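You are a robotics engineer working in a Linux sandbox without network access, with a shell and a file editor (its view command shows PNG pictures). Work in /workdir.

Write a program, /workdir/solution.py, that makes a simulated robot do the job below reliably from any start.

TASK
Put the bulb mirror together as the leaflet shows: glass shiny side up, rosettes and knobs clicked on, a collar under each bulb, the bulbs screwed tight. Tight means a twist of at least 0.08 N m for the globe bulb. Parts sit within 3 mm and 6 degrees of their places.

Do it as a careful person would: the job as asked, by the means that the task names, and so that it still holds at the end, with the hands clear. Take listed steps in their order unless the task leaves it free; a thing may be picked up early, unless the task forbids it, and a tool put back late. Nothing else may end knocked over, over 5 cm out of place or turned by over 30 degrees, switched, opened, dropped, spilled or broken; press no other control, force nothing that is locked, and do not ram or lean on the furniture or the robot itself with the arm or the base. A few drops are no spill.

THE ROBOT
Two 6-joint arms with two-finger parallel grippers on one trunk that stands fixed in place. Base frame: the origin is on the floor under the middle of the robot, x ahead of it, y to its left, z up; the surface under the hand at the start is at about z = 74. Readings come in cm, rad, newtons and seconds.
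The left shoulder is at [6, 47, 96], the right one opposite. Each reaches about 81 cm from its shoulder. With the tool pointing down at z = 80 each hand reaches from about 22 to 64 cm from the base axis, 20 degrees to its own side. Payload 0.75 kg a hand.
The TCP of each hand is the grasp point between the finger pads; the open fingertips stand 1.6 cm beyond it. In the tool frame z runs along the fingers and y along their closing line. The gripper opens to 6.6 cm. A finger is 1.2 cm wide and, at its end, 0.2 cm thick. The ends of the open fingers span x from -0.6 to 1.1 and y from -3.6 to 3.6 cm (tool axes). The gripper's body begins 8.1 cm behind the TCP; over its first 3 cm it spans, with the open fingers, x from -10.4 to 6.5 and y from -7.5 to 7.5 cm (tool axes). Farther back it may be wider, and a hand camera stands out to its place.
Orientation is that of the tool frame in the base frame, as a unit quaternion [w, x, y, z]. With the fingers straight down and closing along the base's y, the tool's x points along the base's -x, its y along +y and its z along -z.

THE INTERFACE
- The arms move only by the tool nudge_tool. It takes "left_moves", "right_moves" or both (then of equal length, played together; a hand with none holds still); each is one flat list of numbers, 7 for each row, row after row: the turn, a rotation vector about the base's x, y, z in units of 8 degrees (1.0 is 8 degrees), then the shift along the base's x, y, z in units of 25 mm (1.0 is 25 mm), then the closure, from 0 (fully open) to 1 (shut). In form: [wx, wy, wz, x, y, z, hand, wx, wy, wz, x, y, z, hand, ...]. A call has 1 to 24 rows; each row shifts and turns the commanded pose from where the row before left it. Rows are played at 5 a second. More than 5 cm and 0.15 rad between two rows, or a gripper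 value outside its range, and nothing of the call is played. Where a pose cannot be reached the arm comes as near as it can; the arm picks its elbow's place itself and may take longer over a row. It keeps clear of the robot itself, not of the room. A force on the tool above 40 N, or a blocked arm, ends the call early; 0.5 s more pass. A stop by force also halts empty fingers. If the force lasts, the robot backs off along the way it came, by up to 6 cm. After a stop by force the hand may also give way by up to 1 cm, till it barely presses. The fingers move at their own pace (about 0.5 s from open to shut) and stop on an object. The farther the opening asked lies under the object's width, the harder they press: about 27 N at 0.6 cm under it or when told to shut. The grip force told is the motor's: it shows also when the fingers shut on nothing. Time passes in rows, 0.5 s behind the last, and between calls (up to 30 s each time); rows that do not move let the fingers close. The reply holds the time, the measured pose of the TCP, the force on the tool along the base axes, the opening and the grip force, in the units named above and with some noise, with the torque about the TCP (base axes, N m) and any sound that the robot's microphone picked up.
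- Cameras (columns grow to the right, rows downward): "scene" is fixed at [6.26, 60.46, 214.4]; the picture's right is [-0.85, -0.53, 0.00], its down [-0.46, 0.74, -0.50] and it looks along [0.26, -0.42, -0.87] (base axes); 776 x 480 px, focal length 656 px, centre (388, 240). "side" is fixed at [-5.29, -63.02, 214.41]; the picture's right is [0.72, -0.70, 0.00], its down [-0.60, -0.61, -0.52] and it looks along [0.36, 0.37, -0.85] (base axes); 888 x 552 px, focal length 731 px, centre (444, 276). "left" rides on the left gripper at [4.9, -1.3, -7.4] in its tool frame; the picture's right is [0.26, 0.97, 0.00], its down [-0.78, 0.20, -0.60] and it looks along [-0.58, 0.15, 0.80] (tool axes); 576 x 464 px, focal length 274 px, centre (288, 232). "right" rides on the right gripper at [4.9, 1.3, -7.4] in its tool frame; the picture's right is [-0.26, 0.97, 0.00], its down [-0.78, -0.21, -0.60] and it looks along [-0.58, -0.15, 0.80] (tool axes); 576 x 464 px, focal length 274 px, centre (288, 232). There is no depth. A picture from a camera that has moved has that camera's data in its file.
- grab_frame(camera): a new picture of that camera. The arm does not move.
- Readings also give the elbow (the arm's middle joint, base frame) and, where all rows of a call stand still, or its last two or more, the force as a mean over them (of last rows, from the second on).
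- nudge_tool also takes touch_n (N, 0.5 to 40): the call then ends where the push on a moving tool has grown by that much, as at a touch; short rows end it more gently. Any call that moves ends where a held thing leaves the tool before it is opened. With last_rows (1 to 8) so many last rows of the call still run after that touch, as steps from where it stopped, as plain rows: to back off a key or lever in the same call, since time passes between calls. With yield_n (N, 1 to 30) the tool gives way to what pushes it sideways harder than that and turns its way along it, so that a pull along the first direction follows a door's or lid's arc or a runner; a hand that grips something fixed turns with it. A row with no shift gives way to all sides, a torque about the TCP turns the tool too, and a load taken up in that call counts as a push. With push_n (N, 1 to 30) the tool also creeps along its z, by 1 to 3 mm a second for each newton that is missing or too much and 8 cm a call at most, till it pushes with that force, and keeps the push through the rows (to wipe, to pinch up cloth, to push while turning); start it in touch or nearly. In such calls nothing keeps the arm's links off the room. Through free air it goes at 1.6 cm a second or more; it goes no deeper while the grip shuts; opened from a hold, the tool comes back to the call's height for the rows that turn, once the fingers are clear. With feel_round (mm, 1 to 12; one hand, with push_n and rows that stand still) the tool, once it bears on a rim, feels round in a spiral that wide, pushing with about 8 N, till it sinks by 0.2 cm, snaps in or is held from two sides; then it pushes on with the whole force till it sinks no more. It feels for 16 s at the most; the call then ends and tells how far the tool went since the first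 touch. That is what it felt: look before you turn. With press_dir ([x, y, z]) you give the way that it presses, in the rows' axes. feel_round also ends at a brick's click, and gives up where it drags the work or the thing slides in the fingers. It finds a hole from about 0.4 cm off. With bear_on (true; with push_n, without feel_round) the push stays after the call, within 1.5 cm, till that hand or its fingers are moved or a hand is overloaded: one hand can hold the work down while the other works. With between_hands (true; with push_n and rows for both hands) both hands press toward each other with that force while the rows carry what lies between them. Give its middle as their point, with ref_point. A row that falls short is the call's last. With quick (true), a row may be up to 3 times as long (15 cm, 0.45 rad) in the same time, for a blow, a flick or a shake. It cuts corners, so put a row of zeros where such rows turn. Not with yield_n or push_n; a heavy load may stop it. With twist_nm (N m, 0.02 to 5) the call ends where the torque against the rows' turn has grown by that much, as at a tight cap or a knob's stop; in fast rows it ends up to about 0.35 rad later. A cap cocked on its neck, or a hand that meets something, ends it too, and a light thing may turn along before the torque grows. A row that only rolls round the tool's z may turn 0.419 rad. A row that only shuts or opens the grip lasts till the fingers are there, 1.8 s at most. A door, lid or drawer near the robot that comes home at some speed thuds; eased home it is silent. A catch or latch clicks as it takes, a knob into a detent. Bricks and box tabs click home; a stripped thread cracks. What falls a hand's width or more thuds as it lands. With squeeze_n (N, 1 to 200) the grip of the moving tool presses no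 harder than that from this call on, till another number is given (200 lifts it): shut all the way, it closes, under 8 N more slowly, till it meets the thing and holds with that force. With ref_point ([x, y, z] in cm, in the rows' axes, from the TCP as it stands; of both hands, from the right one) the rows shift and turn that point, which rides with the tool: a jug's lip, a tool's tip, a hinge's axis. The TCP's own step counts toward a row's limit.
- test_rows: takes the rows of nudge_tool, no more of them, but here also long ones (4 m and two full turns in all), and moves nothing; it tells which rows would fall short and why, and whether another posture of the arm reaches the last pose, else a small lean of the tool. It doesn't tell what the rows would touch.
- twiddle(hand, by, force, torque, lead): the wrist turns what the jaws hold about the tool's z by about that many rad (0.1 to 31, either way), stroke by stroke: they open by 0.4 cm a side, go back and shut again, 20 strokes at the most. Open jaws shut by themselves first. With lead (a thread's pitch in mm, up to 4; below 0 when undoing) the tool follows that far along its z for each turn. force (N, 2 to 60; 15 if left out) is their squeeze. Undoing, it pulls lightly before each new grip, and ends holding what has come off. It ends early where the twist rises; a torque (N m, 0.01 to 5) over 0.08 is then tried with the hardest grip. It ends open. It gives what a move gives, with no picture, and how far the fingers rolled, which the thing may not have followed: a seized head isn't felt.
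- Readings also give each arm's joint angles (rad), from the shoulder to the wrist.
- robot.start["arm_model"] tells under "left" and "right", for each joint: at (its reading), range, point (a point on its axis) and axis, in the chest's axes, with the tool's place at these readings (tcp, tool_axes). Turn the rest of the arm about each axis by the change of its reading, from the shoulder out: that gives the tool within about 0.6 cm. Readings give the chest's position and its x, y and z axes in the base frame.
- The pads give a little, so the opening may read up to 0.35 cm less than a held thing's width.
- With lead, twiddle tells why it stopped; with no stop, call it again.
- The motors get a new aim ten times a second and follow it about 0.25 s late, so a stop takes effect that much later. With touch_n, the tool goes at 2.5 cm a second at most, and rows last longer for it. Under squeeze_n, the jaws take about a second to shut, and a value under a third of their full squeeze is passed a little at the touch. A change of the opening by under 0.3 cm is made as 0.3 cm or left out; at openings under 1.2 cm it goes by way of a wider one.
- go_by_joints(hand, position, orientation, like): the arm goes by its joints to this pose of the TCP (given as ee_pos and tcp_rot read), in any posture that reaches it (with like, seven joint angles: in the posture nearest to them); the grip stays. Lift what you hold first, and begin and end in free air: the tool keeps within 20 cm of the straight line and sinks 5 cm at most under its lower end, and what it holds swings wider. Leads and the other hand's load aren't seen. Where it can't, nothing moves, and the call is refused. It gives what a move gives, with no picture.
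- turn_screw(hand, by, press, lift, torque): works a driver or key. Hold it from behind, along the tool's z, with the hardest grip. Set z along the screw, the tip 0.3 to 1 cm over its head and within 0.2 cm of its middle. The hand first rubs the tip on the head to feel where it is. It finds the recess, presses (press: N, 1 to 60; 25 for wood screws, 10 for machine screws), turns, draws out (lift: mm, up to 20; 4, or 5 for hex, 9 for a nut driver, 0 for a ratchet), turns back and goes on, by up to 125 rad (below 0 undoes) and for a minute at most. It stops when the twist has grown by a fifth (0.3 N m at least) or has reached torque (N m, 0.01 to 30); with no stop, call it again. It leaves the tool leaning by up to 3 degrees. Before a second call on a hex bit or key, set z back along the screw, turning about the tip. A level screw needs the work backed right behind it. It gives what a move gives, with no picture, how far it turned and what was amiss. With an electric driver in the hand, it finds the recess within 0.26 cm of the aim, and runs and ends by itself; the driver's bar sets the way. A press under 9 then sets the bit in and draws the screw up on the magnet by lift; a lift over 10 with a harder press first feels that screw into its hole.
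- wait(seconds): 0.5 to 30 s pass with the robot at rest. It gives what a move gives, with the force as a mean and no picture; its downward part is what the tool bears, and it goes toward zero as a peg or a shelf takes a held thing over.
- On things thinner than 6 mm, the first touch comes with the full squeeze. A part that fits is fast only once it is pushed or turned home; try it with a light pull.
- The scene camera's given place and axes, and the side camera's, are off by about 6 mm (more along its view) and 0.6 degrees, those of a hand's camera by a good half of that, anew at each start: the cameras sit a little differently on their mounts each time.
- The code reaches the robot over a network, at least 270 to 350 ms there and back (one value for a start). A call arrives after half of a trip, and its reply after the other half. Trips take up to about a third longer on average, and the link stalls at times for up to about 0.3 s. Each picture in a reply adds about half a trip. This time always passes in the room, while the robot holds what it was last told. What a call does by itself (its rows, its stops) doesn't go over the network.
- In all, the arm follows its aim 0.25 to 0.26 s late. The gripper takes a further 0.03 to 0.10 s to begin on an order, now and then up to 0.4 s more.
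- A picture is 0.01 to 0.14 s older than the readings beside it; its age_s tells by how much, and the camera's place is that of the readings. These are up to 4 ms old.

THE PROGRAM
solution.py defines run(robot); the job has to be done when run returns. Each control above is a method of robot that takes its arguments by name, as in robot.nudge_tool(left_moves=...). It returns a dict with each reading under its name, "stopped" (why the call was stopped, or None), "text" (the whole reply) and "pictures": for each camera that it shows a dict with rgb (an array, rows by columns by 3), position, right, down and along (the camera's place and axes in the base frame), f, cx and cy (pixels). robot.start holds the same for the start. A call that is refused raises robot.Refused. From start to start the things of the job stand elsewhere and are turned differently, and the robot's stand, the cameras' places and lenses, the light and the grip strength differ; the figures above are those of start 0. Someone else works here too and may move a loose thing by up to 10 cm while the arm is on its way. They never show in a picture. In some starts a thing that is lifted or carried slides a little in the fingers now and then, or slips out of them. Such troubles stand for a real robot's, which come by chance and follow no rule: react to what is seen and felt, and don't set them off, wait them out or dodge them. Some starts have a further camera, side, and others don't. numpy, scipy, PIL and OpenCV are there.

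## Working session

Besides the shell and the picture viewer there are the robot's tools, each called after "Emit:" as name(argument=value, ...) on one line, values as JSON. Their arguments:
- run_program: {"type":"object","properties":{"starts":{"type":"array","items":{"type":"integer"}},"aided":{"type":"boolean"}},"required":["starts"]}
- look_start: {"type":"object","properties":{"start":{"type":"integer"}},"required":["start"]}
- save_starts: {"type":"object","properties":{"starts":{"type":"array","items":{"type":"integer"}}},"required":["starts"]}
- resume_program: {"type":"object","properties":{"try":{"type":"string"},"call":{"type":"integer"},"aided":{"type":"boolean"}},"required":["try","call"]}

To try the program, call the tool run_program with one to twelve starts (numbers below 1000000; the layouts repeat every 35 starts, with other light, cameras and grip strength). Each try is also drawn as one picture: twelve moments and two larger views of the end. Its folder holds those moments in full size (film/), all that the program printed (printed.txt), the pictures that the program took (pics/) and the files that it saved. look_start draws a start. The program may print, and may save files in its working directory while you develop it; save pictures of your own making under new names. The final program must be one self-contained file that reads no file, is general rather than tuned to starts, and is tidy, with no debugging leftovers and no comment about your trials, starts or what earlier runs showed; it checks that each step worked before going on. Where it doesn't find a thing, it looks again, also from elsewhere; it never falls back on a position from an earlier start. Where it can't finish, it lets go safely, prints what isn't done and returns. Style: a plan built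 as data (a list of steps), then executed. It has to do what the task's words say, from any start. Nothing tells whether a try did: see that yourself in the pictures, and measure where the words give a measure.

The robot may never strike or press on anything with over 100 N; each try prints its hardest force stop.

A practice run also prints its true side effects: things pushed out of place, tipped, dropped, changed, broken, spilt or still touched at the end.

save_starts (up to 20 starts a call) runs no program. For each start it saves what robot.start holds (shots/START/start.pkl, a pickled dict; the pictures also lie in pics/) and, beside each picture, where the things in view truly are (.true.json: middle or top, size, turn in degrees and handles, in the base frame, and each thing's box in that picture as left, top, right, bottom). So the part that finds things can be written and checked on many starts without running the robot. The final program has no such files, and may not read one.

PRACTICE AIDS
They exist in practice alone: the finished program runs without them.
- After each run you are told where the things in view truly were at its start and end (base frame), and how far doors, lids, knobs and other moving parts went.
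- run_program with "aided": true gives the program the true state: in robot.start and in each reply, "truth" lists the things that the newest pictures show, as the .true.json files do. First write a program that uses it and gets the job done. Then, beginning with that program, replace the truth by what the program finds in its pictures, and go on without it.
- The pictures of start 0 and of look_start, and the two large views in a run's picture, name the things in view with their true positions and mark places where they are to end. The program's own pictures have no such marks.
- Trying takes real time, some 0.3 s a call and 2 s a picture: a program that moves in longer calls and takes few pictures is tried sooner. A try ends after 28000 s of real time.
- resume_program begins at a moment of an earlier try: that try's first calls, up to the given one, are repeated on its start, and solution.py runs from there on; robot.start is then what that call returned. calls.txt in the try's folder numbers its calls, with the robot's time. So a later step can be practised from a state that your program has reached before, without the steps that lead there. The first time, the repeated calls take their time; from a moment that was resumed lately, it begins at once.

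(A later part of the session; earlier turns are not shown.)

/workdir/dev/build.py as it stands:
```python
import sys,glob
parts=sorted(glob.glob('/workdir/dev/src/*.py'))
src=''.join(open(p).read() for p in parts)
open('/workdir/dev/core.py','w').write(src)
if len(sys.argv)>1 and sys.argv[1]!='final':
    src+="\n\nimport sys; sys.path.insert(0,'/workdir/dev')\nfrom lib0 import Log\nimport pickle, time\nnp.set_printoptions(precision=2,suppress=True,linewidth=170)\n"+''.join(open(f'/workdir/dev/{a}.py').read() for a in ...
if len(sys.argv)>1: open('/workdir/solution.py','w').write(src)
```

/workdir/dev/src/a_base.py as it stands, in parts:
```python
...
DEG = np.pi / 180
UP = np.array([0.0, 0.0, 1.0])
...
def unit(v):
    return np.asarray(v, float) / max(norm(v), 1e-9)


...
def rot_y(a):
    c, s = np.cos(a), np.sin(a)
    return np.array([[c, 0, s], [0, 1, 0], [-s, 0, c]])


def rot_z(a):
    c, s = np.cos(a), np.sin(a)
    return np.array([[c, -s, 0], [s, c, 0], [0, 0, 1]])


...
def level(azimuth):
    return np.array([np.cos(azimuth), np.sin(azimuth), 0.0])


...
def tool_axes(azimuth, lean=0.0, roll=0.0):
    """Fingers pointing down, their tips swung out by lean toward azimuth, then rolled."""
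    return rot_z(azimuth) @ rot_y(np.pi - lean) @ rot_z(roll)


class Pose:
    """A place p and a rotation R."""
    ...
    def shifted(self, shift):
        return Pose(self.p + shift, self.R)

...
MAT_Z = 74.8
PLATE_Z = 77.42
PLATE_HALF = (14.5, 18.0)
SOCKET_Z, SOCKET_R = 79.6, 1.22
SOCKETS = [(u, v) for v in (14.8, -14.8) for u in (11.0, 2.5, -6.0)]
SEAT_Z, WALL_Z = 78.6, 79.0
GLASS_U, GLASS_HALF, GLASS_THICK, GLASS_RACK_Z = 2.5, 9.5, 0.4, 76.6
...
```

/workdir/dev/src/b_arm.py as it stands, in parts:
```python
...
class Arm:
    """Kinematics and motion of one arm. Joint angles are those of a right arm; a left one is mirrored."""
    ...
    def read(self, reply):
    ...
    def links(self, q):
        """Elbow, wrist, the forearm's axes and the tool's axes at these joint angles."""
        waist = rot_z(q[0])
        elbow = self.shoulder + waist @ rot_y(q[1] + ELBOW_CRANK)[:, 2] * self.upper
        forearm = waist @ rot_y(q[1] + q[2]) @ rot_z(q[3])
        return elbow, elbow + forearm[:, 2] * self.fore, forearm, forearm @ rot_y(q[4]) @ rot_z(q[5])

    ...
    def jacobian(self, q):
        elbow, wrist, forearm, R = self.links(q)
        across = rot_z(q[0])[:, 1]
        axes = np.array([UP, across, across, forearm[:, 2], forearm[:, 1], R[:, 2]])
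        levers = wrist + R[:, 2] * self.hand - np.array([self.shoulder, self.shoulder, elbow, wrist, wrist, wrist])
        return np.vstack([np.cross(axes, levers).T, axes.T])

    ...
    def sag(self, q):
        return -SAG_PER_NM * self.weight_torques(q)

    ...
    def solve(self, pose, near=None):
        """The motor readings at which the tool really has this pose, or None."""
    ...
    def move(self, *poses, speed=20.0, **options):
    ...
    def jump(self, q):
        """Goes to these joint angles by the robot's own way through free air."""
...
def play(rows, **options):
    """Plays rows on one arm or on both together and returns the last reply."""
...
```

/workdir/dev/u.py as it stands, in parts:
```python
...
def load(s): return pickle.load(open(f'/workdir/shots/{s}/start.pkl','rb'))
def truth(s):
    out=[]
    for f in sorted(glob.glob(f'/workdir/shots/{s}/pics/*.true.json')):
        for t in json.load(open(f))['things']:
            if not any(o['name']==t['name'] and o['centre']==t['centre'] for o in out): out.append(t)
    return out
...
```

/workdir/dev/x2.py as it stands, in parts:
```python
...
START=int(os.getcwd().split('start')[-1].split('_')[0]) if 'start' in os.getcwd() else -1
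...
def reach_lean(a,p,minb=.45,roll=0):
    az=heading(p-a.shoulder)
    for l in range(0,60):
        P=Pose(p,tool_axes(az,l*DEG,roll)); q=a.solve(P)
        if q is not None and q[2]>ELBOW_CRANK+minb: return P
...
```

View /workdir/v/a.png

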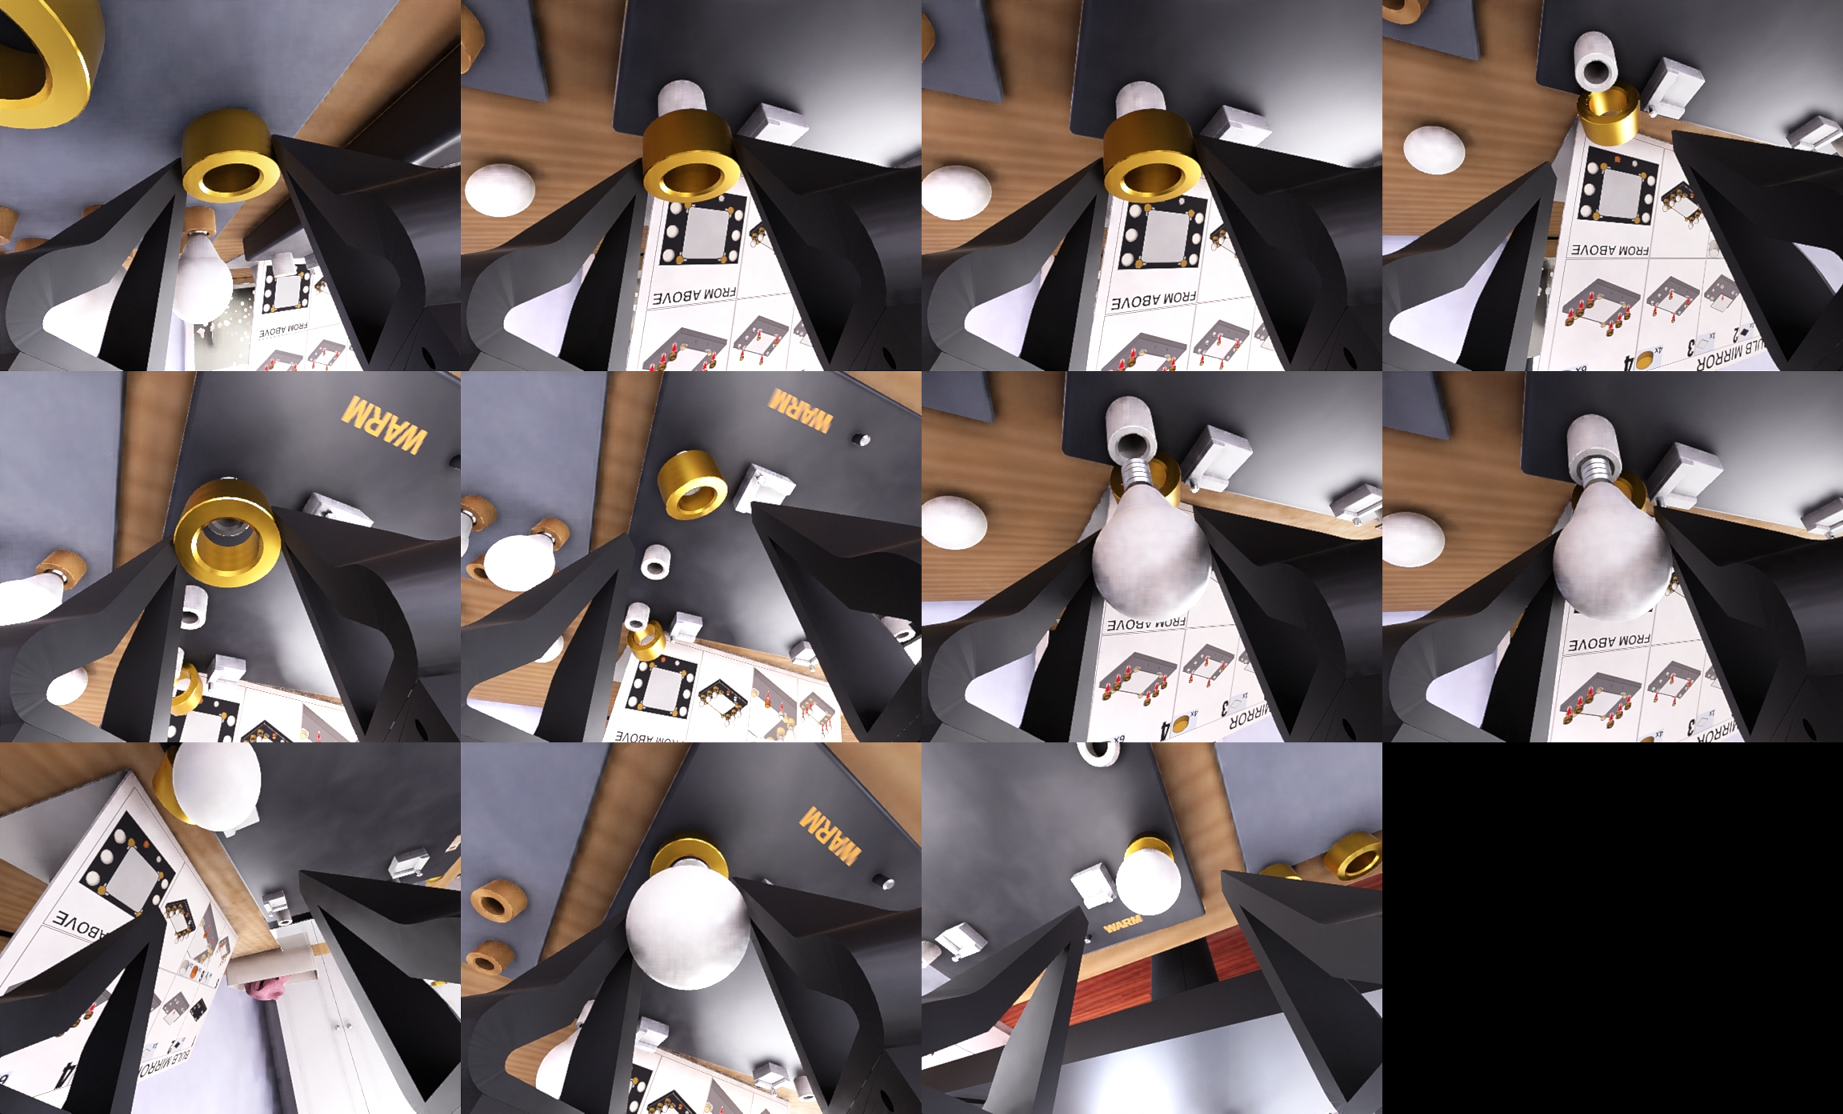

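View /workdir/v/b.png

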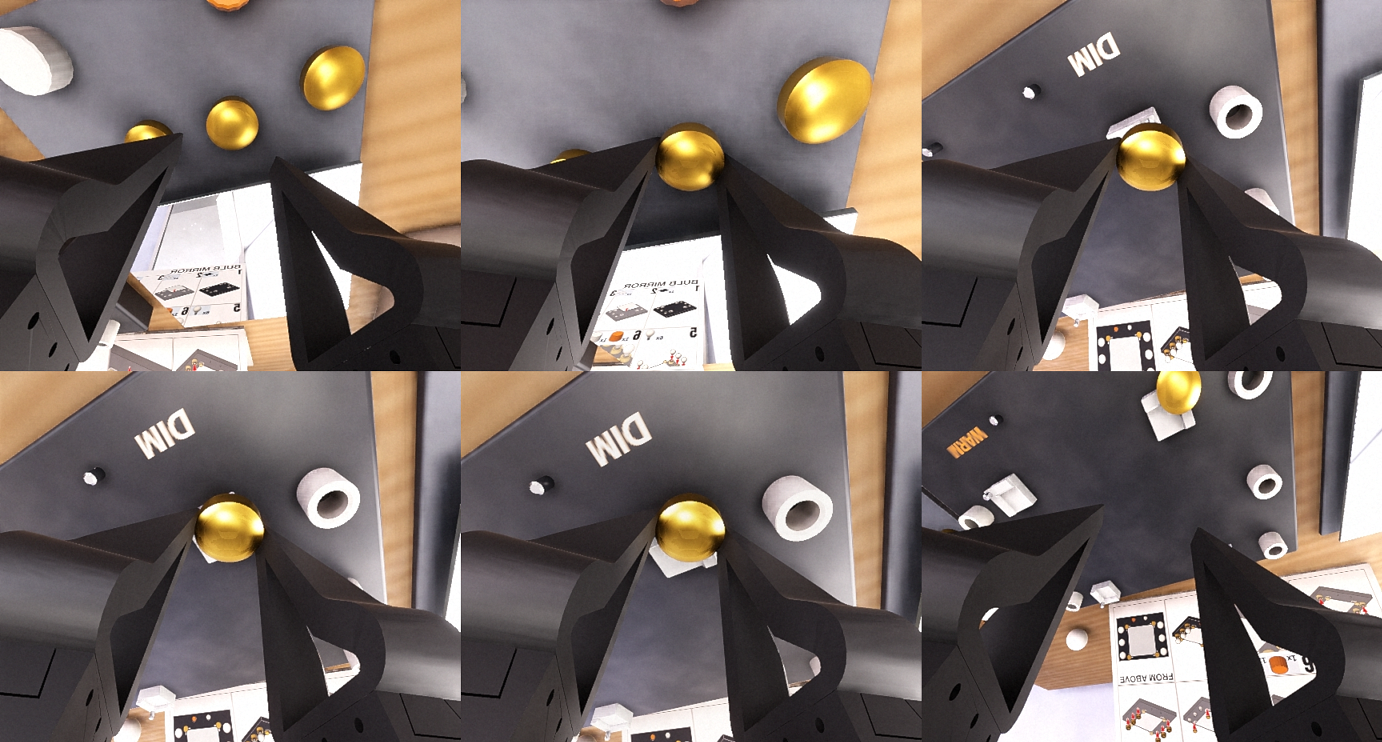

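```bash
cd /workdir/dev; python3 - <<'E'
s=open('src/a_base.py').read()
s=s.replace("PLATE_Z = 77.42","PLATE_Z = 77.22").replace("SOCKET_Z, SOCKET_R = 79.6","SOCKET_Z, SOCKET_R = 79.4").replace("SEAT_Z, WALL_Z = 78.6, 79.0","SEAT_Z, WALL_Z = 78.4, 78.8")
open('src/a_base.py','w').write(s)
E
cat > x7.py <<'E'
def nudge(a,command,kick):
    t=a.command-a.joints-a.sag(a.joints)-a.bias
    way=np.zeros(6); way[1]=-np.sign((command-a.joints-a.sag(a.joints)-a.bias)[1])*kick
    rows=a.rows([command+way,command]); a.command=command; return play({a:rows})
def e_fine3(robot):
    arms={n:Arm(robot,n) for n in ('left','right')}; a=arms['right']
    np.set_printoptions(precision=1,floatmode='fixed')
    d={3:45,4:66}[START//35]
    P=reach_lean(a,a.shoulder+level(.5)*d+UP*-8,.7); a.jump(a.solve(P.shifted(UP*2))); a.move(P,speed=8); Rz=rot_z(.5)
    for kick in (0,.012):
      for j,st in ((0,.0008),(2,.001),(1,.001)):
        for s in (1,-1):
            nudge(a,a.command+np.eye(6)[j]*s*.025,kick); p=a.reading.p; out=[]
            for i in range(9):
                nudge(a,a.command+np.eye(6)[j]*s*st,kick); out.append((a.reading.p-p)@Rz*10); p=a.reading.p
            J=a.jacobian(a.joints)[:3,j]@Rz*s*st*10
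            print(kick,j,J,np.array(out)@unit(J))
EXP={3:e_fine3,4:e_fine3}
E
python3 build.py x0 x2 x7
```

```text
(no output)
```

Emit:
run_program(starts=[111,146])

```text
start 111: the program ran to its end; ended at 152 s after 122 calls; force stops 0; side effects: none; picture: runs/013_start111/film.png
truly, at the start (base frame, cm): bulb mirror frame middle [45.0, 4.3, 76.8], turned -90.0 degrees; square looking glass middle [50.5, 36.3, 76.8], turned -90.0 degrees; bulb collar middle [40.8, -20.9, 75.9], turned -90.0 degrees; bulb collar middle [36.8, -27.5, 75.9], turned -42.0 degrees; bulb collar middle [41.6, -35.3, 75.9], turned 82.0 degrees; bulb collar middle [28.5, -19.8, 75.7], turned 37.0 degrees; bulb collar middle [28.3, -27.1, 75.6], turned 74.0 degrees; bulb collar middle [31.4, -34.9, 75.9], turned 48.0 degrees; globe bulb middle [66.2, -35.5, 75.7], turned -163.0 degrees; globe bulb middle [62.3, -38.3, 75.7], turned -10.0 degrees; globe bulb middle [71.2, -22.4, 75.7], turned -31.0 degrees; globe bulb middle [49.8, -20.9, 78.6], turned -90.0 degrees; globe bulb middle [49.8, -27.5, 78.6], turned -90.0 degrees; globe bulb middle [49.8, -34.1, 78.6], turned -90.0 degrees; corner rosette middle [36.4, 44.6, 75.5], turned 21.0 degrees; corner rosette middle [37.4, 38.9, 75.5], turned -90.0 degrees
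truly, at the end (base frame, cm): bulb mirror frame middle [45.0, 4.3, 76.8], turned -90.0 degrees; square looking glass middle [50.5, 36.3, 76.8], turned -90.0 degrees; bulb collar middle [40.8, -20.9, 75.9], turned -90.0 degrees; bulb collar middle [36.8, -27.5, 75.9], turned -42.0 degrees; bulb collar middle [41.6, -35.3, 75.9], turned 82.0 degrees; bulb collar middle [28.5, -19.8, 75.7], turned 37.0 degrees; bulb collar middle [28.3, -27.1, 75.6], turned 74.0 degrees; bulb collar middle [31.4, -34.9, 75.9], turned 48.0 degrees; globe bulb middle [66.2, -35.5, 75.7], turned -163.0 degrees; globe bulb middle [62.3, -38.3, 75.7], turned -10.0 degrees; globe bulb middle [71.2, -22.4, 75.7], turned -31.0 degrees; globe bulb middle [49.8, -20.9, 78.6], turned -90.0 degrees; globe bulb middle [49.8, -27.5, 78.6], turned -90.0 degrees; globe bulb middle [49.8, -34.1, 78.6], turned -90.0 degrees; corner rosette middle [36.4, 44.6, 75.5], turned 21.0 degrees; corner rosette middle [37.4, 38.9, 75.5], turned -90.0 degrees
0 0 [-0.0  0.4  0.0] [ 0.1 -0.0  0.2  0.1  0.1  1.1  0.0  1.4  0.0]
0 0 [ 0.0 -0.4 -0.0] [0.0 0.7 0.2 0.8 0.2 0.1 0.4 0.7 0.4]
0 2 [-0.3  0.0 -0.3] [1.2 0.3 0.2 0.8 0.3 0.2 1.8 0.3 0.6]
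0 2 [ 0.3 -0.0  0.3] [ 1.6  1.9  0.2  0.3  0.8  2.1 -0.1  0.0 -0.7]
0 1 [-0.1  0.0 -0.4] [ 0.1 -0.0  0.6  0.1 -0.0  2.7 -0.0 -0.1  0.9]
0 1 [ 0.1 -0.0  0.4] [0.4 0.4 2.8 0.5 0.5 0.3 0.1 0.2 0.0]
0.012 0 [-0.0  0.4  0.0] [-0.1  0.5  0.2  0.4  0.8  0.3  0.4  0.5  0.6]
0.012 0 [ 0.0 -0.4 -0.0] [ 0.4  0.1  0.1  0.0  1.0  0.6 -0.1  0.7  0.2]
0.012 2 [-0.3  0.0 -0.3] [ 2.8  0.5  1.1  1.3  0.6 -0.0  0.3  0.3  1.9]
0.012 2 [ 0.3 -0.0  0.3] [ 0.5  0.9  0.8 -0.2  1.8  0.8  0.3  0.5  0.0]
0.012 1 [-0.1  0.0 -0.4] [-0.2  0.6  0.2 -0.1  0.0  0.1  0.2  0.1  1.1]
0.012 1 [ 0.1 -0.0  0.4] [1.4 2.0 1.6 0.2 0.1 1.7 0.0 0.1 0.4]

start 146: the program ran to its end; ended at 152 s after 122 calls; force stops 0; side effects: none; picture: runs/013_start146/film.png
truly, at the start (base frame, cm): bulb mirror frame middle [45.0, 4.3, 76.8], turned -90.0 degrees; square looking glass middle [50.5, 36.3, 76.8], turned -90.0 degrees; bulb collar middle [40.8, -20.9, 75.9], turned -90.0 degrees; bulb collar middle [36.8, -27.5, 75.9], turned -42.0 degrees; bulb collar middle [41.6, -35.3, 75.9], turned 82.0 degrees; bulb collar middle [28.5, -19.8, 75.7], turned 37.0 degrees; bulb collar middle [28.3, -27.1, 75.6], turned 74.0 degrees; bulb collar middle [31.4, -34.9, 75.9], turned 48.0 degrees; globe bulb middle [66.2, -35.5, 75.7], turned -163.0 degrees; globe bulb middle [62.3, -38.3, 75.7], turned -10.0 degrees; globe bulb middle [71.2, -22.4, 75.7], turned -31.0 degrees; globe bulb middle [49.8, -20.9, 78.6], turned -90.0 degrees; globe bulb middle [49.8, -27.5, 78.6], turned -90.0 degrees; globe bulb middle [49.8, -34.1, 78.6], turned -90.0 degrees; corner rosette middle [36.4, 44.6, 75.5], turned 21.0 degrees; corner rosette middle [37.4, 38.9, 75.5], turned -90.0 degrees
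truly, at the end (base frame, cm): bulb mirror frame middle [45.0, 4.3, 76.8], turned -90.0 degrees; square looking glass middle [50.5, 36.3, 76.8], turned -90.0 degrees; bulb collar middle [40.8, -20.9, 75.9], turned -90.0 degrees; bulb collar middle [36.8, -27.5, 75.9], turned -42.0 degrees; bulb collar middle [41.6, -35.3, 75.9], turned 82.0 degrees; bulb collar middle [28.5, -19.8, 75.7], turned 37.0 degrees; bulb collar middle [28.3, -27.1, 75.6], turned 74.0 degrees; bulb collar middle [31.4, -34.9, 75.9], turned 48.0 degrees; globe bulb middle [66.2, -35.5, 75.7], turned -163.0 degrees; globe bulb middle [62.3, -38.3, 75.7], turned -10.0 degrees; globe bulb middle [71.2, -22.4, 75.7], turned -31.0 degrees; globe bulb middle [49.8, -20.9, 78.6], turned -90.0 degrees; globe bulb middle [49.8, -27.5, 78.6], turned -90.0 degrees; globe bulb middle [49.8, -34.1, 78.6], turned -90.0 degrees; corner rosette middle [36.4, 44.6, 75.5], turned 21.0 degrees; corner rosette middle [37.4, 38.9, 75.5], turned -90.0 degrees
0 0 [-0.0  0.5  0.0] [-0.1  0.1 -0.1  0.2  0.2  1.4  0.1  0.5  0.2]
0 0 [-0.0 -0.5 -0.0] [ 0.1  0.1  0.1  0.2  0.1  0.7 -0.0  0.3  0.6]
0 2 [-0.2  0.0 -0.4] [ 0.4  1.0  0.9  0.3  0.2  2.4  1.3 -0.2 -0.1]
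0 2 [ 0.2 -0.0  0.4] [ 3.7  0.2  0.2  0.1  3.2  1.0  1.1 -0.2 -0.2]
0 1 [-0.1  0.0 -0.7] [ 0.4  7.5 -0.1  0.3  0.7 -0.0 -0.5  0.5  1.0]
0 1 [ 0.1 -0.0  0.7] [ 1.4  0.2  0.3 -0.2  0.4  0.0  0.4  0.7  0.5]
0.012 0 [-0.0  0.5  0.0] [-0.0 -0.0  0.8 -0.5  1.3  0.1  0.2  0.8 -0.2]
0.012 0 [-0.0 -0.5 -0.0] [ 0.6 -0.4  0.5  0.6  0.3  0.3  0.5  1.2 -0.1]
0.012 2 [-0.3  0.0 -0.4] [ 3.7  1.4  0.6 -0.5 -0.9  1.7  1.4  1.7  0.1]
0.012 2 [ 0.2 -0.0  0.4] [ 1.4  2.3  3.7  1.3 -0.1 -0.6  0.5 -0.0  0.2]
0.012 1 [-0.1  0.0 -0.7] [ 6.3  1.1 -1.4 -0.1  2.2 -0.2 -1.6  1.8  3.7]
0.012 1 [ 0.1 -0.0  0.7] [ 0.7  0.5 -0.1  1.4  0.4 -0.2  0.5  2.9  0.5]
```

```bash
cd /workdir/dev; python3 build.py; cat > t4.py <<'E'
from vv import *
class Rb: pass
rb=Rb(); rb.start=load(0)
a=Arm(rb,'left'); print(a.limits.T)
def poses(G,s,phi,roll,tilt,edge=0):
    psi=-np.arctan2(s,9.5)
    Rg=rot_y(tilt); far=np.array([9.5,0,0])
    p=far+Rg@(np.array([-9.5,s,0])-far)
    R=rot_y(phi)@tool_axes(psi,np.pi/2,roll)
    return G@Pose((0,0,0),rot_z(edge))@Pose(p,R)
def ok(P,near=None):
    best=None
    for n in (np.zeros(6),np.array([0,0,0,2.5,0,0]),np.array([0,0,0,-2.5,0,0])):
        q=a.solve(P,n)
        if q is not None:
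            w=a.links(q)[1]
            return 'w' if w[0]<20 and w[2]<92 else ('s' if abs(q[4])<.25 else '+')
    return '-'
for s_ in (0,2,7,8,11,18,19,23,29,6):
    T=truth(s_); f=[t for t in T if 'frame' in t['name']][0]; g=[t for t in T if 'glass' in t['name']][0]
    F=Pose((*f['centre'][:2],0),rot_z((f['yaw']+90)*DEG))@Pose((2.5,0,78.6)); G=Pose(g['centre'],rot_z(((g['yaw']+45)%90-45)*DEG))
    out=f'{s_:2d} '
    for phi in (30,40,50):
        out+=f' | {phi}: '
        for s in (-5,0,5):
            out+=''.join(ok(poses(X,s,phi*DEG,np.pi/2,t*DEG)) for X in (G,F) for t in (0,phi))+' '
    out+=' left edge '+''.join(ok(poses(G,s,40*DEG,np.pi/2,t*DEG,-np.pi/2)) for s in (0,-5) for t in (0,40))
    print(out,a.solve(poses(G,0,40*DEG,np.pi/2,0)),a.solve(poses(F,0,40*DEG,np.pi/2,0)))
E
python3 t4.py
```

```text
[[-3.05 -1.82  0.03 -3.05 -1.83 -3.05]
 [ 3.05  1.22  3.11  3.05  2.2   3.05]]
 0  | 30: ++-- ++++ ++++  | 40: ++-- ++++ ++++  | 50: ++-- ++++ ++++  left edge ++++ [-0.79  0.55  2.31 -0.99 -0.69  1.88] [-1.26  1.03  1.06  1.03  1.02 -0.25]
 2  | 30: ++-+ w+w+ ++w+  | 40: ++-+ ++w+ ++w+  | 50: ++-- ++++ +++s  left edge ++++ [-0.63  0.49  2.69 -0.61 -0.91  1.54] [-1.3   0.74  1.69  1.22  0.9  -0.64]
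 7  | 30: ++++ ++++ ++++  | 40: ++++ +s++ +++s  | 50: ++++ +s++ +++s  left edge ++++ [-0.04  0.49  2.64 -0.04 -0.86  1.57] [-1.02  0.6   2.   -1.5  -0.69  2.3 ]
 8  | 30: ++++ ++++ ++++  | 40: ++++ +s++ +++s  | 50: ++++ +s++ +++s  left edge ++++ [-0.06  0.49  2.66 -0.08 -0.88  1.57] [-1.04  0.59  2.04 -1.54 -0.72  2.27]
11  | 30: ++-- ++++ ++++  | 40: ++-- +s++ +++s  | 50: ++-- ++++ ++s+  left edge ++++ [-0.35  0.58  2.22 -0.51 -0.56  1.79] [-1.01  0.89  1.36  1.21  0.77 -0.32]
18  | 30: ++w+ ++w+ ++w+  | 40: ++++ +sw+ ++++  | 50: ++++ +s++ +++s  left edge ++++ [-0.07  0.49  2.65 -0.1  -0.87  1.57] [-1.19  0.56  2.12  1.51  0.8  -0.95]
19  | 30: ++-- ++++ ++++  | 40: ++-- ++++ +++s  | 50: ++-- +++- ++s+  left edge ++++ [-0.61  0.64  2.04 -1.01 -0.54  2.09] [-1.1   1.13  0.86  0.99  0.93 -0.03]
23  | 30: ++w+ ++w+ ++w+  | 40: ++w+ ++w+ ++++  | 50: ++++ +s++ +++s  left edge ++++ [-0.28  0.49  2.61 -0.29 -0.84  1.58] [-1.22  0.62  1.96  1.46  0.78 -0.81]
29  | 30: ++-- ++++ ++++  | 40: ++-- +s++ +++s  | 50: ++-- ++++ +++s  left edge -+++ [-0.16  0.56  2.26 -0.21 -0.56  1.65] [-0.97  0.8   1.55  1.3   0.75 -0.47]
 6  | 30: ++-- ++++ ++++  | 40: ++-- ++++ ++++  | 50: ++-- ++++ +++s  left edge ++++ [-0.5   0.5   2.55 -0.54 -0.79  1.63] [-1.2   0.77  1.61  1.25  0.85 -0.55]
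```

```bash
cd /workdir; ls dev dev/src; wc -l dev/src/*.py; cat dev/src/a_base.py dev/src/b_arm.py
```

```text
dev:
__pycache__
ba0.pkl
ba0.py
build.py
core.py
fing.py
fing2.py
k2.py
kin0.py
kin1.py
lib0.py
src
t1.py
t2.py
t3.py
t4.py
u.py
vv.py
x0.py
x1.py
x2.py
x3.py
x4.py
x5.py
x6.py
x7.py

dev/src:
a_base.py
b_arm.py
c_vision.py
d_eyes.py
  131 dev/src/a_base.py
  249 dev/src/b_arm.py
  281 dev/src/c_vision.py
  128 dev/src/d_eyes.py
  789 total
"""Assembles the bulb mirror: glass, rosettes, collars, bulbs and knobs, in the leaflet's order.

Lengths are in cm and angles in rad unless a name says otherwise. Both arms and all cameras are
calibrated against the mirror's frame, whose shape is known, and every later picture of the frame
refines that calibration.
"""
import itertools
from dataclasses import dataclass, field

import cv2
import numpy as np
from scipy.ndimage import map_coordinates
from scipy.spatial.transform import Rotation

cv2.setNumThreads(1)
DEG = np.pi / 180
UP = np.array([0.0, 0.0, 1.0])


class Trouble(Exception):
    """A step did not work out; the message says how."""


# ---------------------------------------------------------------- geometry

def norm(v):
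    return float(np.linalg.norm(v))


def unit(v):
    return np.asarray(v, float) / max(norm(v), 1e-9)


def rot(vector):
    return cv2.Rodrigues(np.asarray(vector, float))[0]


def rot_y(a):
    c, s = np.cos(a), np.sin(a)
    return np.array([[c, 0, s], [0, 1, 0], [-s, 0, c]])


def rot_z(a):
    c, s = np.cos(a), np.sin(a)
    return np.array([[c, -s, 0], [s, c, 0], [0, 0, 1]])


def turn_of(matrix):
    return Rotation.from_matrix(matrix).as_rotvec()


def angle_between(a, b):
    return float(np.arccos(np.clip(unit(a) @ unit(b), -1, 1)))


def wrap(a):
    return (a + np.pi) % (2 * np.pi) - np.pi


def heading(v):
    return float(np.arctan2(v[1], v[0]))


def level(azimuth):
    return np.array([np.cos(azimuth), np.sin(azimuth), 0.0])


def upright_to(axis):
    """The smallest rotation that takes the vertical to this axis."""
    cross = np.cross(UP, unit(axis))
    return rot((unit(cross) if norm(cross) > 1e-9 else np.array([1.0, 0, 0])) * angle_between(UP, axis))


def tool_axes(azimuth, lean=0.0, roll=0.0):
    """Fingers pointing down, their tips swung out by lean toward azimuth, then rolled."""
    return rot_z(azimuth) @ rot_y(np.pi - lean) @ rot_z(roll)


class Pose:
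    """A place p and a rotation R."""

    def __init__(self, p=(0, 0, 0), R=np.eye(3)):
        self.p, self.R = np.array(p, float), np.array(R, float)

    def __matmul__(self, other):
        return Pose(self.p + self.R @ other.p, self.R @ other.R)

    def __call__(self, points):
        return np.asarray(points) @ self.R.T + self.p

    def inverse(self):
        return Pose(-self.R.T @ self.p, self.R.T)

    def shifted(self, shift):
        return Pose(self.p + shift, self.R)

    def moved(self, step):
        return Pose(self.p + step[:3], rot(step[3:]) @ self.R)

    def step_to(self, other):
        return np.concatenate([other.p - self.p, turn_of(other.R @ self.R.T)])


def ring(radius, z, centre=(0, 0), count=32):
    a = np.linspace(0, 2 * np.pi, count, endpoint=False)
    return np.column_stack([centre[0] + radius * np.cos(a), centre[1] + radius * np.sin(a), np.full(count, z)])


def lathe(profile, centre=(0, 0), count=32):
    return np.vstack([ring(radius, z, centre, count) for radius, z in profile])


def box(xs, ys, zs):
    return np.array(list(itertools.product(xs, ys, zs)), float)


# ---------------------------------------------------------------- the kit's measures

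TABLE_Z = 74.0
MAT_Z = 74.8
PLATE_Z = 77.22
PLATE_HALF = (14.5, 18.0)
SOCKET_Z, SOCKET_R = 79.4, 1.22
SOCKETS = [(u, v) for v in (14.8, -14.8) for u in (11.0, 2.5, -6.0)]
SEAT_Z, WALL_Z = 78.4, 78.8
GLASS_U, GLASS_HALF, GLASS_THICK, GLASS_RACK_Z = 2.5, 9.5, 0.4, 76.6
CORNERS = [(1, 1), (1, -1), (-1, 1), (-1, -1)]
PIN_OFFSET = 10.1
PINS = [(GLASS_U + a * PIN_OFFSET, b * PIN_OFFSET) for a, b in CORNERS]
SHAFTS = {"white knob": (-12.0, 4.5), "orange knob": (-12.0, -4.5)}


# ---------------------------------------------------------------- the arms

JOINTS = [0, 1, 3, 4, 5, 6]
ELBOW_CRANK = 0.1974
OPENING = 6.6
SLACK = np.array([6.5, 12.0, 7.0, 3.5, 3.0, 4.0]) / 1000
GIVE_PER_NM = np.array([12.0, 4.0, 5.0, 12.0, 6.0, 20.0]) / 1000
SAG_PER_NM = np.array([0.0, 2.6, 2.7, 0.0, 4.0, 0.0]) / 1000


class Arm:
    """Kinematics and motion of one arm. Joint angles are those of a right arm; a left one is mirrored."""

    def __init__(self, robot, name):
        self.robot, self.name = robot, name
        model = robot.start["arm_model"][name]
        points = np.array(model["point"])
        self.side = 1 if name == "left" else -1
        self.mirror = np.array([-self.side, 1, 1, -self.side, 1, -self.side])
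        self.shoulder = points[1] + robot.start["chest position"]
        self.upper, self.fore = norm(points[3] - points[1]), norm(points[5] - points[3])
        self.hand = norm(np.array(model["tcp"]) - points[5])
        self.limits = np.array(model["range"])[JOINTS]
        self.errors = np.zeros(21)
        self.closure = 0.0
        self.read(robot.start)
        self.command = self.joints.copy()
        self.bias = -self.sag(self.joints)

    def read(self, reply):
        quaternion = np.roll(reply[self.name + "_tcp_rot"], -1)
        self.reading = Pose(reply[self.name + "_ee_pos"], Rotation.from_quat(quaternion).as_matrix())
        self.joints = np.array(reply[self.name + "_joint angles"])[JOINTS] * self.mirror
        for _ in range(2):
            miss = self.forward(self.joints).step_to(self.reading) / [.02, .02, .02, .001, .001, .001]
            rate = self.jacobian(self.joints) / np.array([.02, .02, .02, .001, .001, .001])[:, None]
            self.joints = self.joints + np.linalg.solve(rate.T @ rate + np.eye(6) / .003 ** 2, rate.T @ miss)
        self.width = reply[self.name + "_width"]
        self.force = np.array(reply.get(self.name + "_mean force", reply[self.name + "_ft_force"]))
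        self.reply = reply

    def links(self, q):
        """Elbow, wrist, the forearm's axes and the tool's axes at these joint angles."""
        waist = rot_z(q[0])
        elbow = self.shoulder + waist @ rot_y(q[1] + ELBOW_CRANK)[:, 2] * self.upper
        forearm = waist @ rot_y(q[1] + q[2]) @ rot_z(q[3])
        return elbow, elbow + forearm[:, 2] * self.fore, forearm, forearm @ rot_y(q[4]) @ rot_z(q[5])

    def forward(self, q):
        _, wrist, _, R = self.links(q)
        return Pose(wrist + R[:, 2] * self.hand, R)

    def jacobian(self, q):
        elbow, wrist, forearm, R = self.links(q)
        across = rot_z(q[0])[:, 1]
        axes = np.array([UP, across, across, forearm[:, 2], forearm[:, 1], R[:, 2]])
        levers = wrist + R[:, 2] * self.hand - np.array([self.shoulder, self.shoulder, elbow, wrist, wrist, wrist])
        return np.vstack([np.cross(axes, levers).T, axes.T])

    def inverse(self, pose, near=None):
        """Joint angles for a pose, or None. Of the two wrist postures the one nearer to near is taken."""
        wrist = pose.p - pose.R[:, 2] * self.hand - self.shoulder
        cosine = (wrist @ wrist - self.upper ** 2 - self.fore ** 2) / (2 * self.upper * self.fore)
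        if abs(cosine) > 1:
            return None
        bend = np.arccos(cosine)
        pitch = np.arctan2(np.hypot(*wrist[:2]), wrist[2]) \
            - np.arctan2(self.fore * np.sin(bend), self.upper + self.fore * cosine)
        M = (rot_z(heading(wrist)) @ rot_y(pitch + bend)).T @ pose.R
        q = np.array([heading(wrist), pitch - ELBOW_CRANK, bend + ELBOW_CRANK, np.arctan2(M[1, 2], M[0, 2]),
                      np.arccos(np.clip(M[2, 2], -1, 1)), np.arctan2(M[2, 1], -M[2, 0])])
        other = np.concatenate([q[:3], [wrap(q[3] + np.pi), -q[4], wrap(q[5] + np.pi)]])
        near = np.zeros(6) if near is None else near
        return min((q, other), key=lambda v: abs(v[3] - near[3]))

    def weight_torques(self, q):
        """What the arm's own weight puts on its joints, in N m."""
        elbow, wrist, forearm, R = self.links(q)
        out = level(q[0])
        masses = np.array([(self.shoulder + elbow) / 2, (elbow + wrist) / 2, wrist + R[:, 2] * 7])
        hand_arm = np.cross(masses[2] - wrist, -UP)
        return 0.088 * np.array([0, (masses - self.shoulder).sum(0) @ out, (masses[1:] - elbow).sum(0) @ out,
                                 hand_arm @ forearm[:, 2], hand_arm @ forearm[:, 1], 0])

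    def sag(self, q):
        return -SAG_PER_NM * self.weight_torques(q)

    def joint_errors(self, q, errors):
        return errors[:6] + np.array([0, errors[6], errors[7], errors[8], errors[8], 0]) * self.weight_torques(q)

    def base_error(self, errors):
        R = rot(errors[12:15])
        return Pose(self.shoulder + errors[9:12] - R @ self.shoulder, R)

    def true_pose(self, q, errors=None):
        """Where the tool really is when the motors read q."""
        errors = self.errors if errors is None else errors
        return self.base_error(errors) @ self.forward(q + self.joint_errors(q, errors))

    @property
    def pose(self):
        return self.true_pose(self.joints)

    def solve(self, pose, near=None):
        """The motor readings at which the tool really has this pose, or None."""
        q = self.inverse(self.base_error(self.errors).inverse() @ pose, near)
        if q is None:
            return None
        q = q - self.joint_errors(q, self.errors)
        inside = np.all(q > self.limits[:, 0] + .03) and np.all(q < self.limits[:, 1] - .03)
        return q if inside and q[2] > ELBOW_CRANK + .15 else None

    def call(self, control, **options):
        reply = getattr(self.robot, control)(**options)
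        self.read(reply)
        return reply

    def rows(self, commands):
        """The rows that take the commanded pose through these joint commands."""
        poses = [self.forward(q) for q in (self.command, *commands)]
        steps = [a.step_to(b) for a, b in zip(poses, poses[1:])]
        return np.array([[*(step[3:] / (8 * DEG)), *(step[:3] / 2.5), self.closure] for step in steps])

    def resync(self):
        """After the robot has moved the commanded pose by itself, takes it to be where the arm rests."""
        self.command = self.joints + self.sag(self.joints)
        self.bias = np.zeros(6)

    def commands_for(self, path):
        """Joint commands for a dense list of joint angles, allowing for sag and friction, and the slack they end with."""
        slack = self.command - self.joints - self.sag(self.joints) - self.bias
        commands, anchor = [self.command], self.joints
        for q in path:
            gone = q - anchor
            moving = abs(gone) > .0004
            slack = np.where(moving, np.sign(gone) * SLACK * np.minimum(1, .5 + abs(gone) / .004), slack)
            anchor = np.where(moving, q, anchor)
            command = q + self.sag(q) + self.bias + slack
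            command[2] = max(command[2], ELBOW_CRANK + .08)
            commands.append(np.clip(command, self.limits[:, 0] + .005, self.limits[:, 1] - .005))
        return np.array(commands), slack

    def clock(self, commands, speed):
        """How many rows have passed at each of these commands."""
        poses = [self.forward(c) for c in commands]
        steps = np.array([a.step_to(b) for a, b in zip(poses, poses[1:])])
        cost = np.max([np.linalg.norm(steps[:, :3], axis=1) / (speed / 5),
                       np.linalg.norm(steps[:, 3:], axis=1) / min(.125, speed / 60),
                       abs(np.diff(commands, axis=0)).max(1) / .25], axis=0)
        return np.concatenate([[0], np.cumsum(cost + 1e-6)])

    def learn_bias(self, before, slack):
        tension = self.command - self.joints - self.sag(self.joints) - self.bias
        moved = (abs(self.joints - before) > .004) & (abs(slack) > .9 * SLACK)
        self.bias = self.bias + np.where(moved, .7 * (tension - slack), tension - np.clip(tension, -SLACK, SLACK))

    def follow(self, path, speed=20.0, **options):
        return follow({self: path}, speed, **options)

    def line(self, start, end, near):
        """Joint angles along the straight way between two poses, or None if the arm cannot keep to it."""
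        step = start.step_to(end)
        count = int(max(norm(step[:3]) / 1.5, norm(step[3:]) / .08)) + 1
        path = []
        for share in np.arange(1, count + 1) / count:
            q = self.solve(start.moved(step * share), near)
            if q is None or abs(q - near).max() > .7:
                return None
            path.append(q)
            near = q
        return path

    def move(self, *poses, speed=20.0, **options):
        path, start = [self.joints], self.pose
        for pose in poses:
            piece = self.line(start, pose, path[-1])
            if piece is None:
                raise Trouble(f"the {self.name} arm cannot reach {np.round(pose.p)}")
            path, start = path + piece, pose
        return self.follow(path[1:], speed, **options)

    def creep(self, point, target, speed=4.0, **options):
        """Brings a point of the tool's frame to a target nearby with the three joints that do it most finely."""
        q, path = self.joints.copy(), []
        start = self.pose(point)
        count = int(norm(target - start) / .25) + 1
        for share in np.arange(1, count + 1) / count:
            pose, rates = self.true_pose(q), self.jacobian(q)
            rates = rates[:3] + np.cross(rates[3:].T, pose.R @ point).T
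            q[:3] += np.linalg.solve(rates[:, :3], start + (target - start) * share - pose(point))
            path.append(q.copy())
        return self.follow(path, speed, **options)

    def lean_on(self, point, force):
        """Adds this much force (N) at a point of the tool's frame to what the tool presses with."""
        rates = self.jacobian(self.joints)
        rates = rates[:3] + np.cross(rates[3:].T, self.pose.R @ point).T
        change = GIVE_PER_NM * (rates.T @ force) / 100
        rows = self.rows([self.command + change * share for share in (.5, 1)])
        self.command = self.command + change
        return play({self: rows})

    def jump(self, q):
        """Goes to these joint angles by the robot's own way through free air."""
        command = q + self.sag(q)
        pose, like = self.forward(command), np.zeros(7)
        like[JOINTS] = command * self.mirror
        self.call("go_by_joints", hand=self.name, position=pose.p.tolist(), like=like.tolist(),
                  orientation=np.roll(Rotation.from_matrix(pose.R).as_quat(), 1).tolist())
        self.command, self.bias = command, np.zeros(6)

    def grip(self, width, squeeze=None):
        self.closure = float(np.clip(1 - width / OPENING, 0, 1))
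        options = {} if squeeze is None else {"squeeze_n": squeeze}
        return play({self: self.rows([self.command] * (1 if squeeze is None else 3))}, **options)


def play(rows, **options):
    """Plays rows on one arm or on both together and returns the last reply."""
    arms = list(rows)
    for first in range(0, len(rows[arms[0]]), 24):
        moves = {arm.name + "_moves": rows[arm][first:first + 24].ravel().tolist() for arm in arms}
        reply = arms[0].robot.nudge_tool(**moves, **options)
        for arm in arms:
            arm.read(reply)
        if reply["stopped"]:
            break
    return reply


def follow(paths, speed, loaded=False, **options):
    """Takes one arm, or both in step, along dense lists of joint angles."""
    plans = {arm: (*arm.commands_for(path), arm.joints) for arm, path in paths.items()}
    clocks = {arm: arm.clock(plan[0], speed) for arm, plan in plans.items()}
    needed = max(clock[-1] for clock in clocks.values())
    shares = np.ones(int(np.ceil(needed)) + (2 if needed > 2.5 else 0))
    if len(shares) > 3:
        shares[[0, -2, -1]] = .55, .7, .3
    shares = np.cumsum(shares) / shares.sum()
    reply = play({arm: arm.rows(np.column_stack([np.interp(shares * clock[-1], clock, joint) for joint in plans[arm][0].T]))
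                  for arm, clock in clocks.items()}, **options)
    for arm, (commands, slack, before) in plans.items():
        arm.command = commands[-1]
        if reply["stopped"] or options.get("push_n"):
            arm.resync()
        elif not loaded:
            arm.learn_bias(before, slack)
    return reply
```

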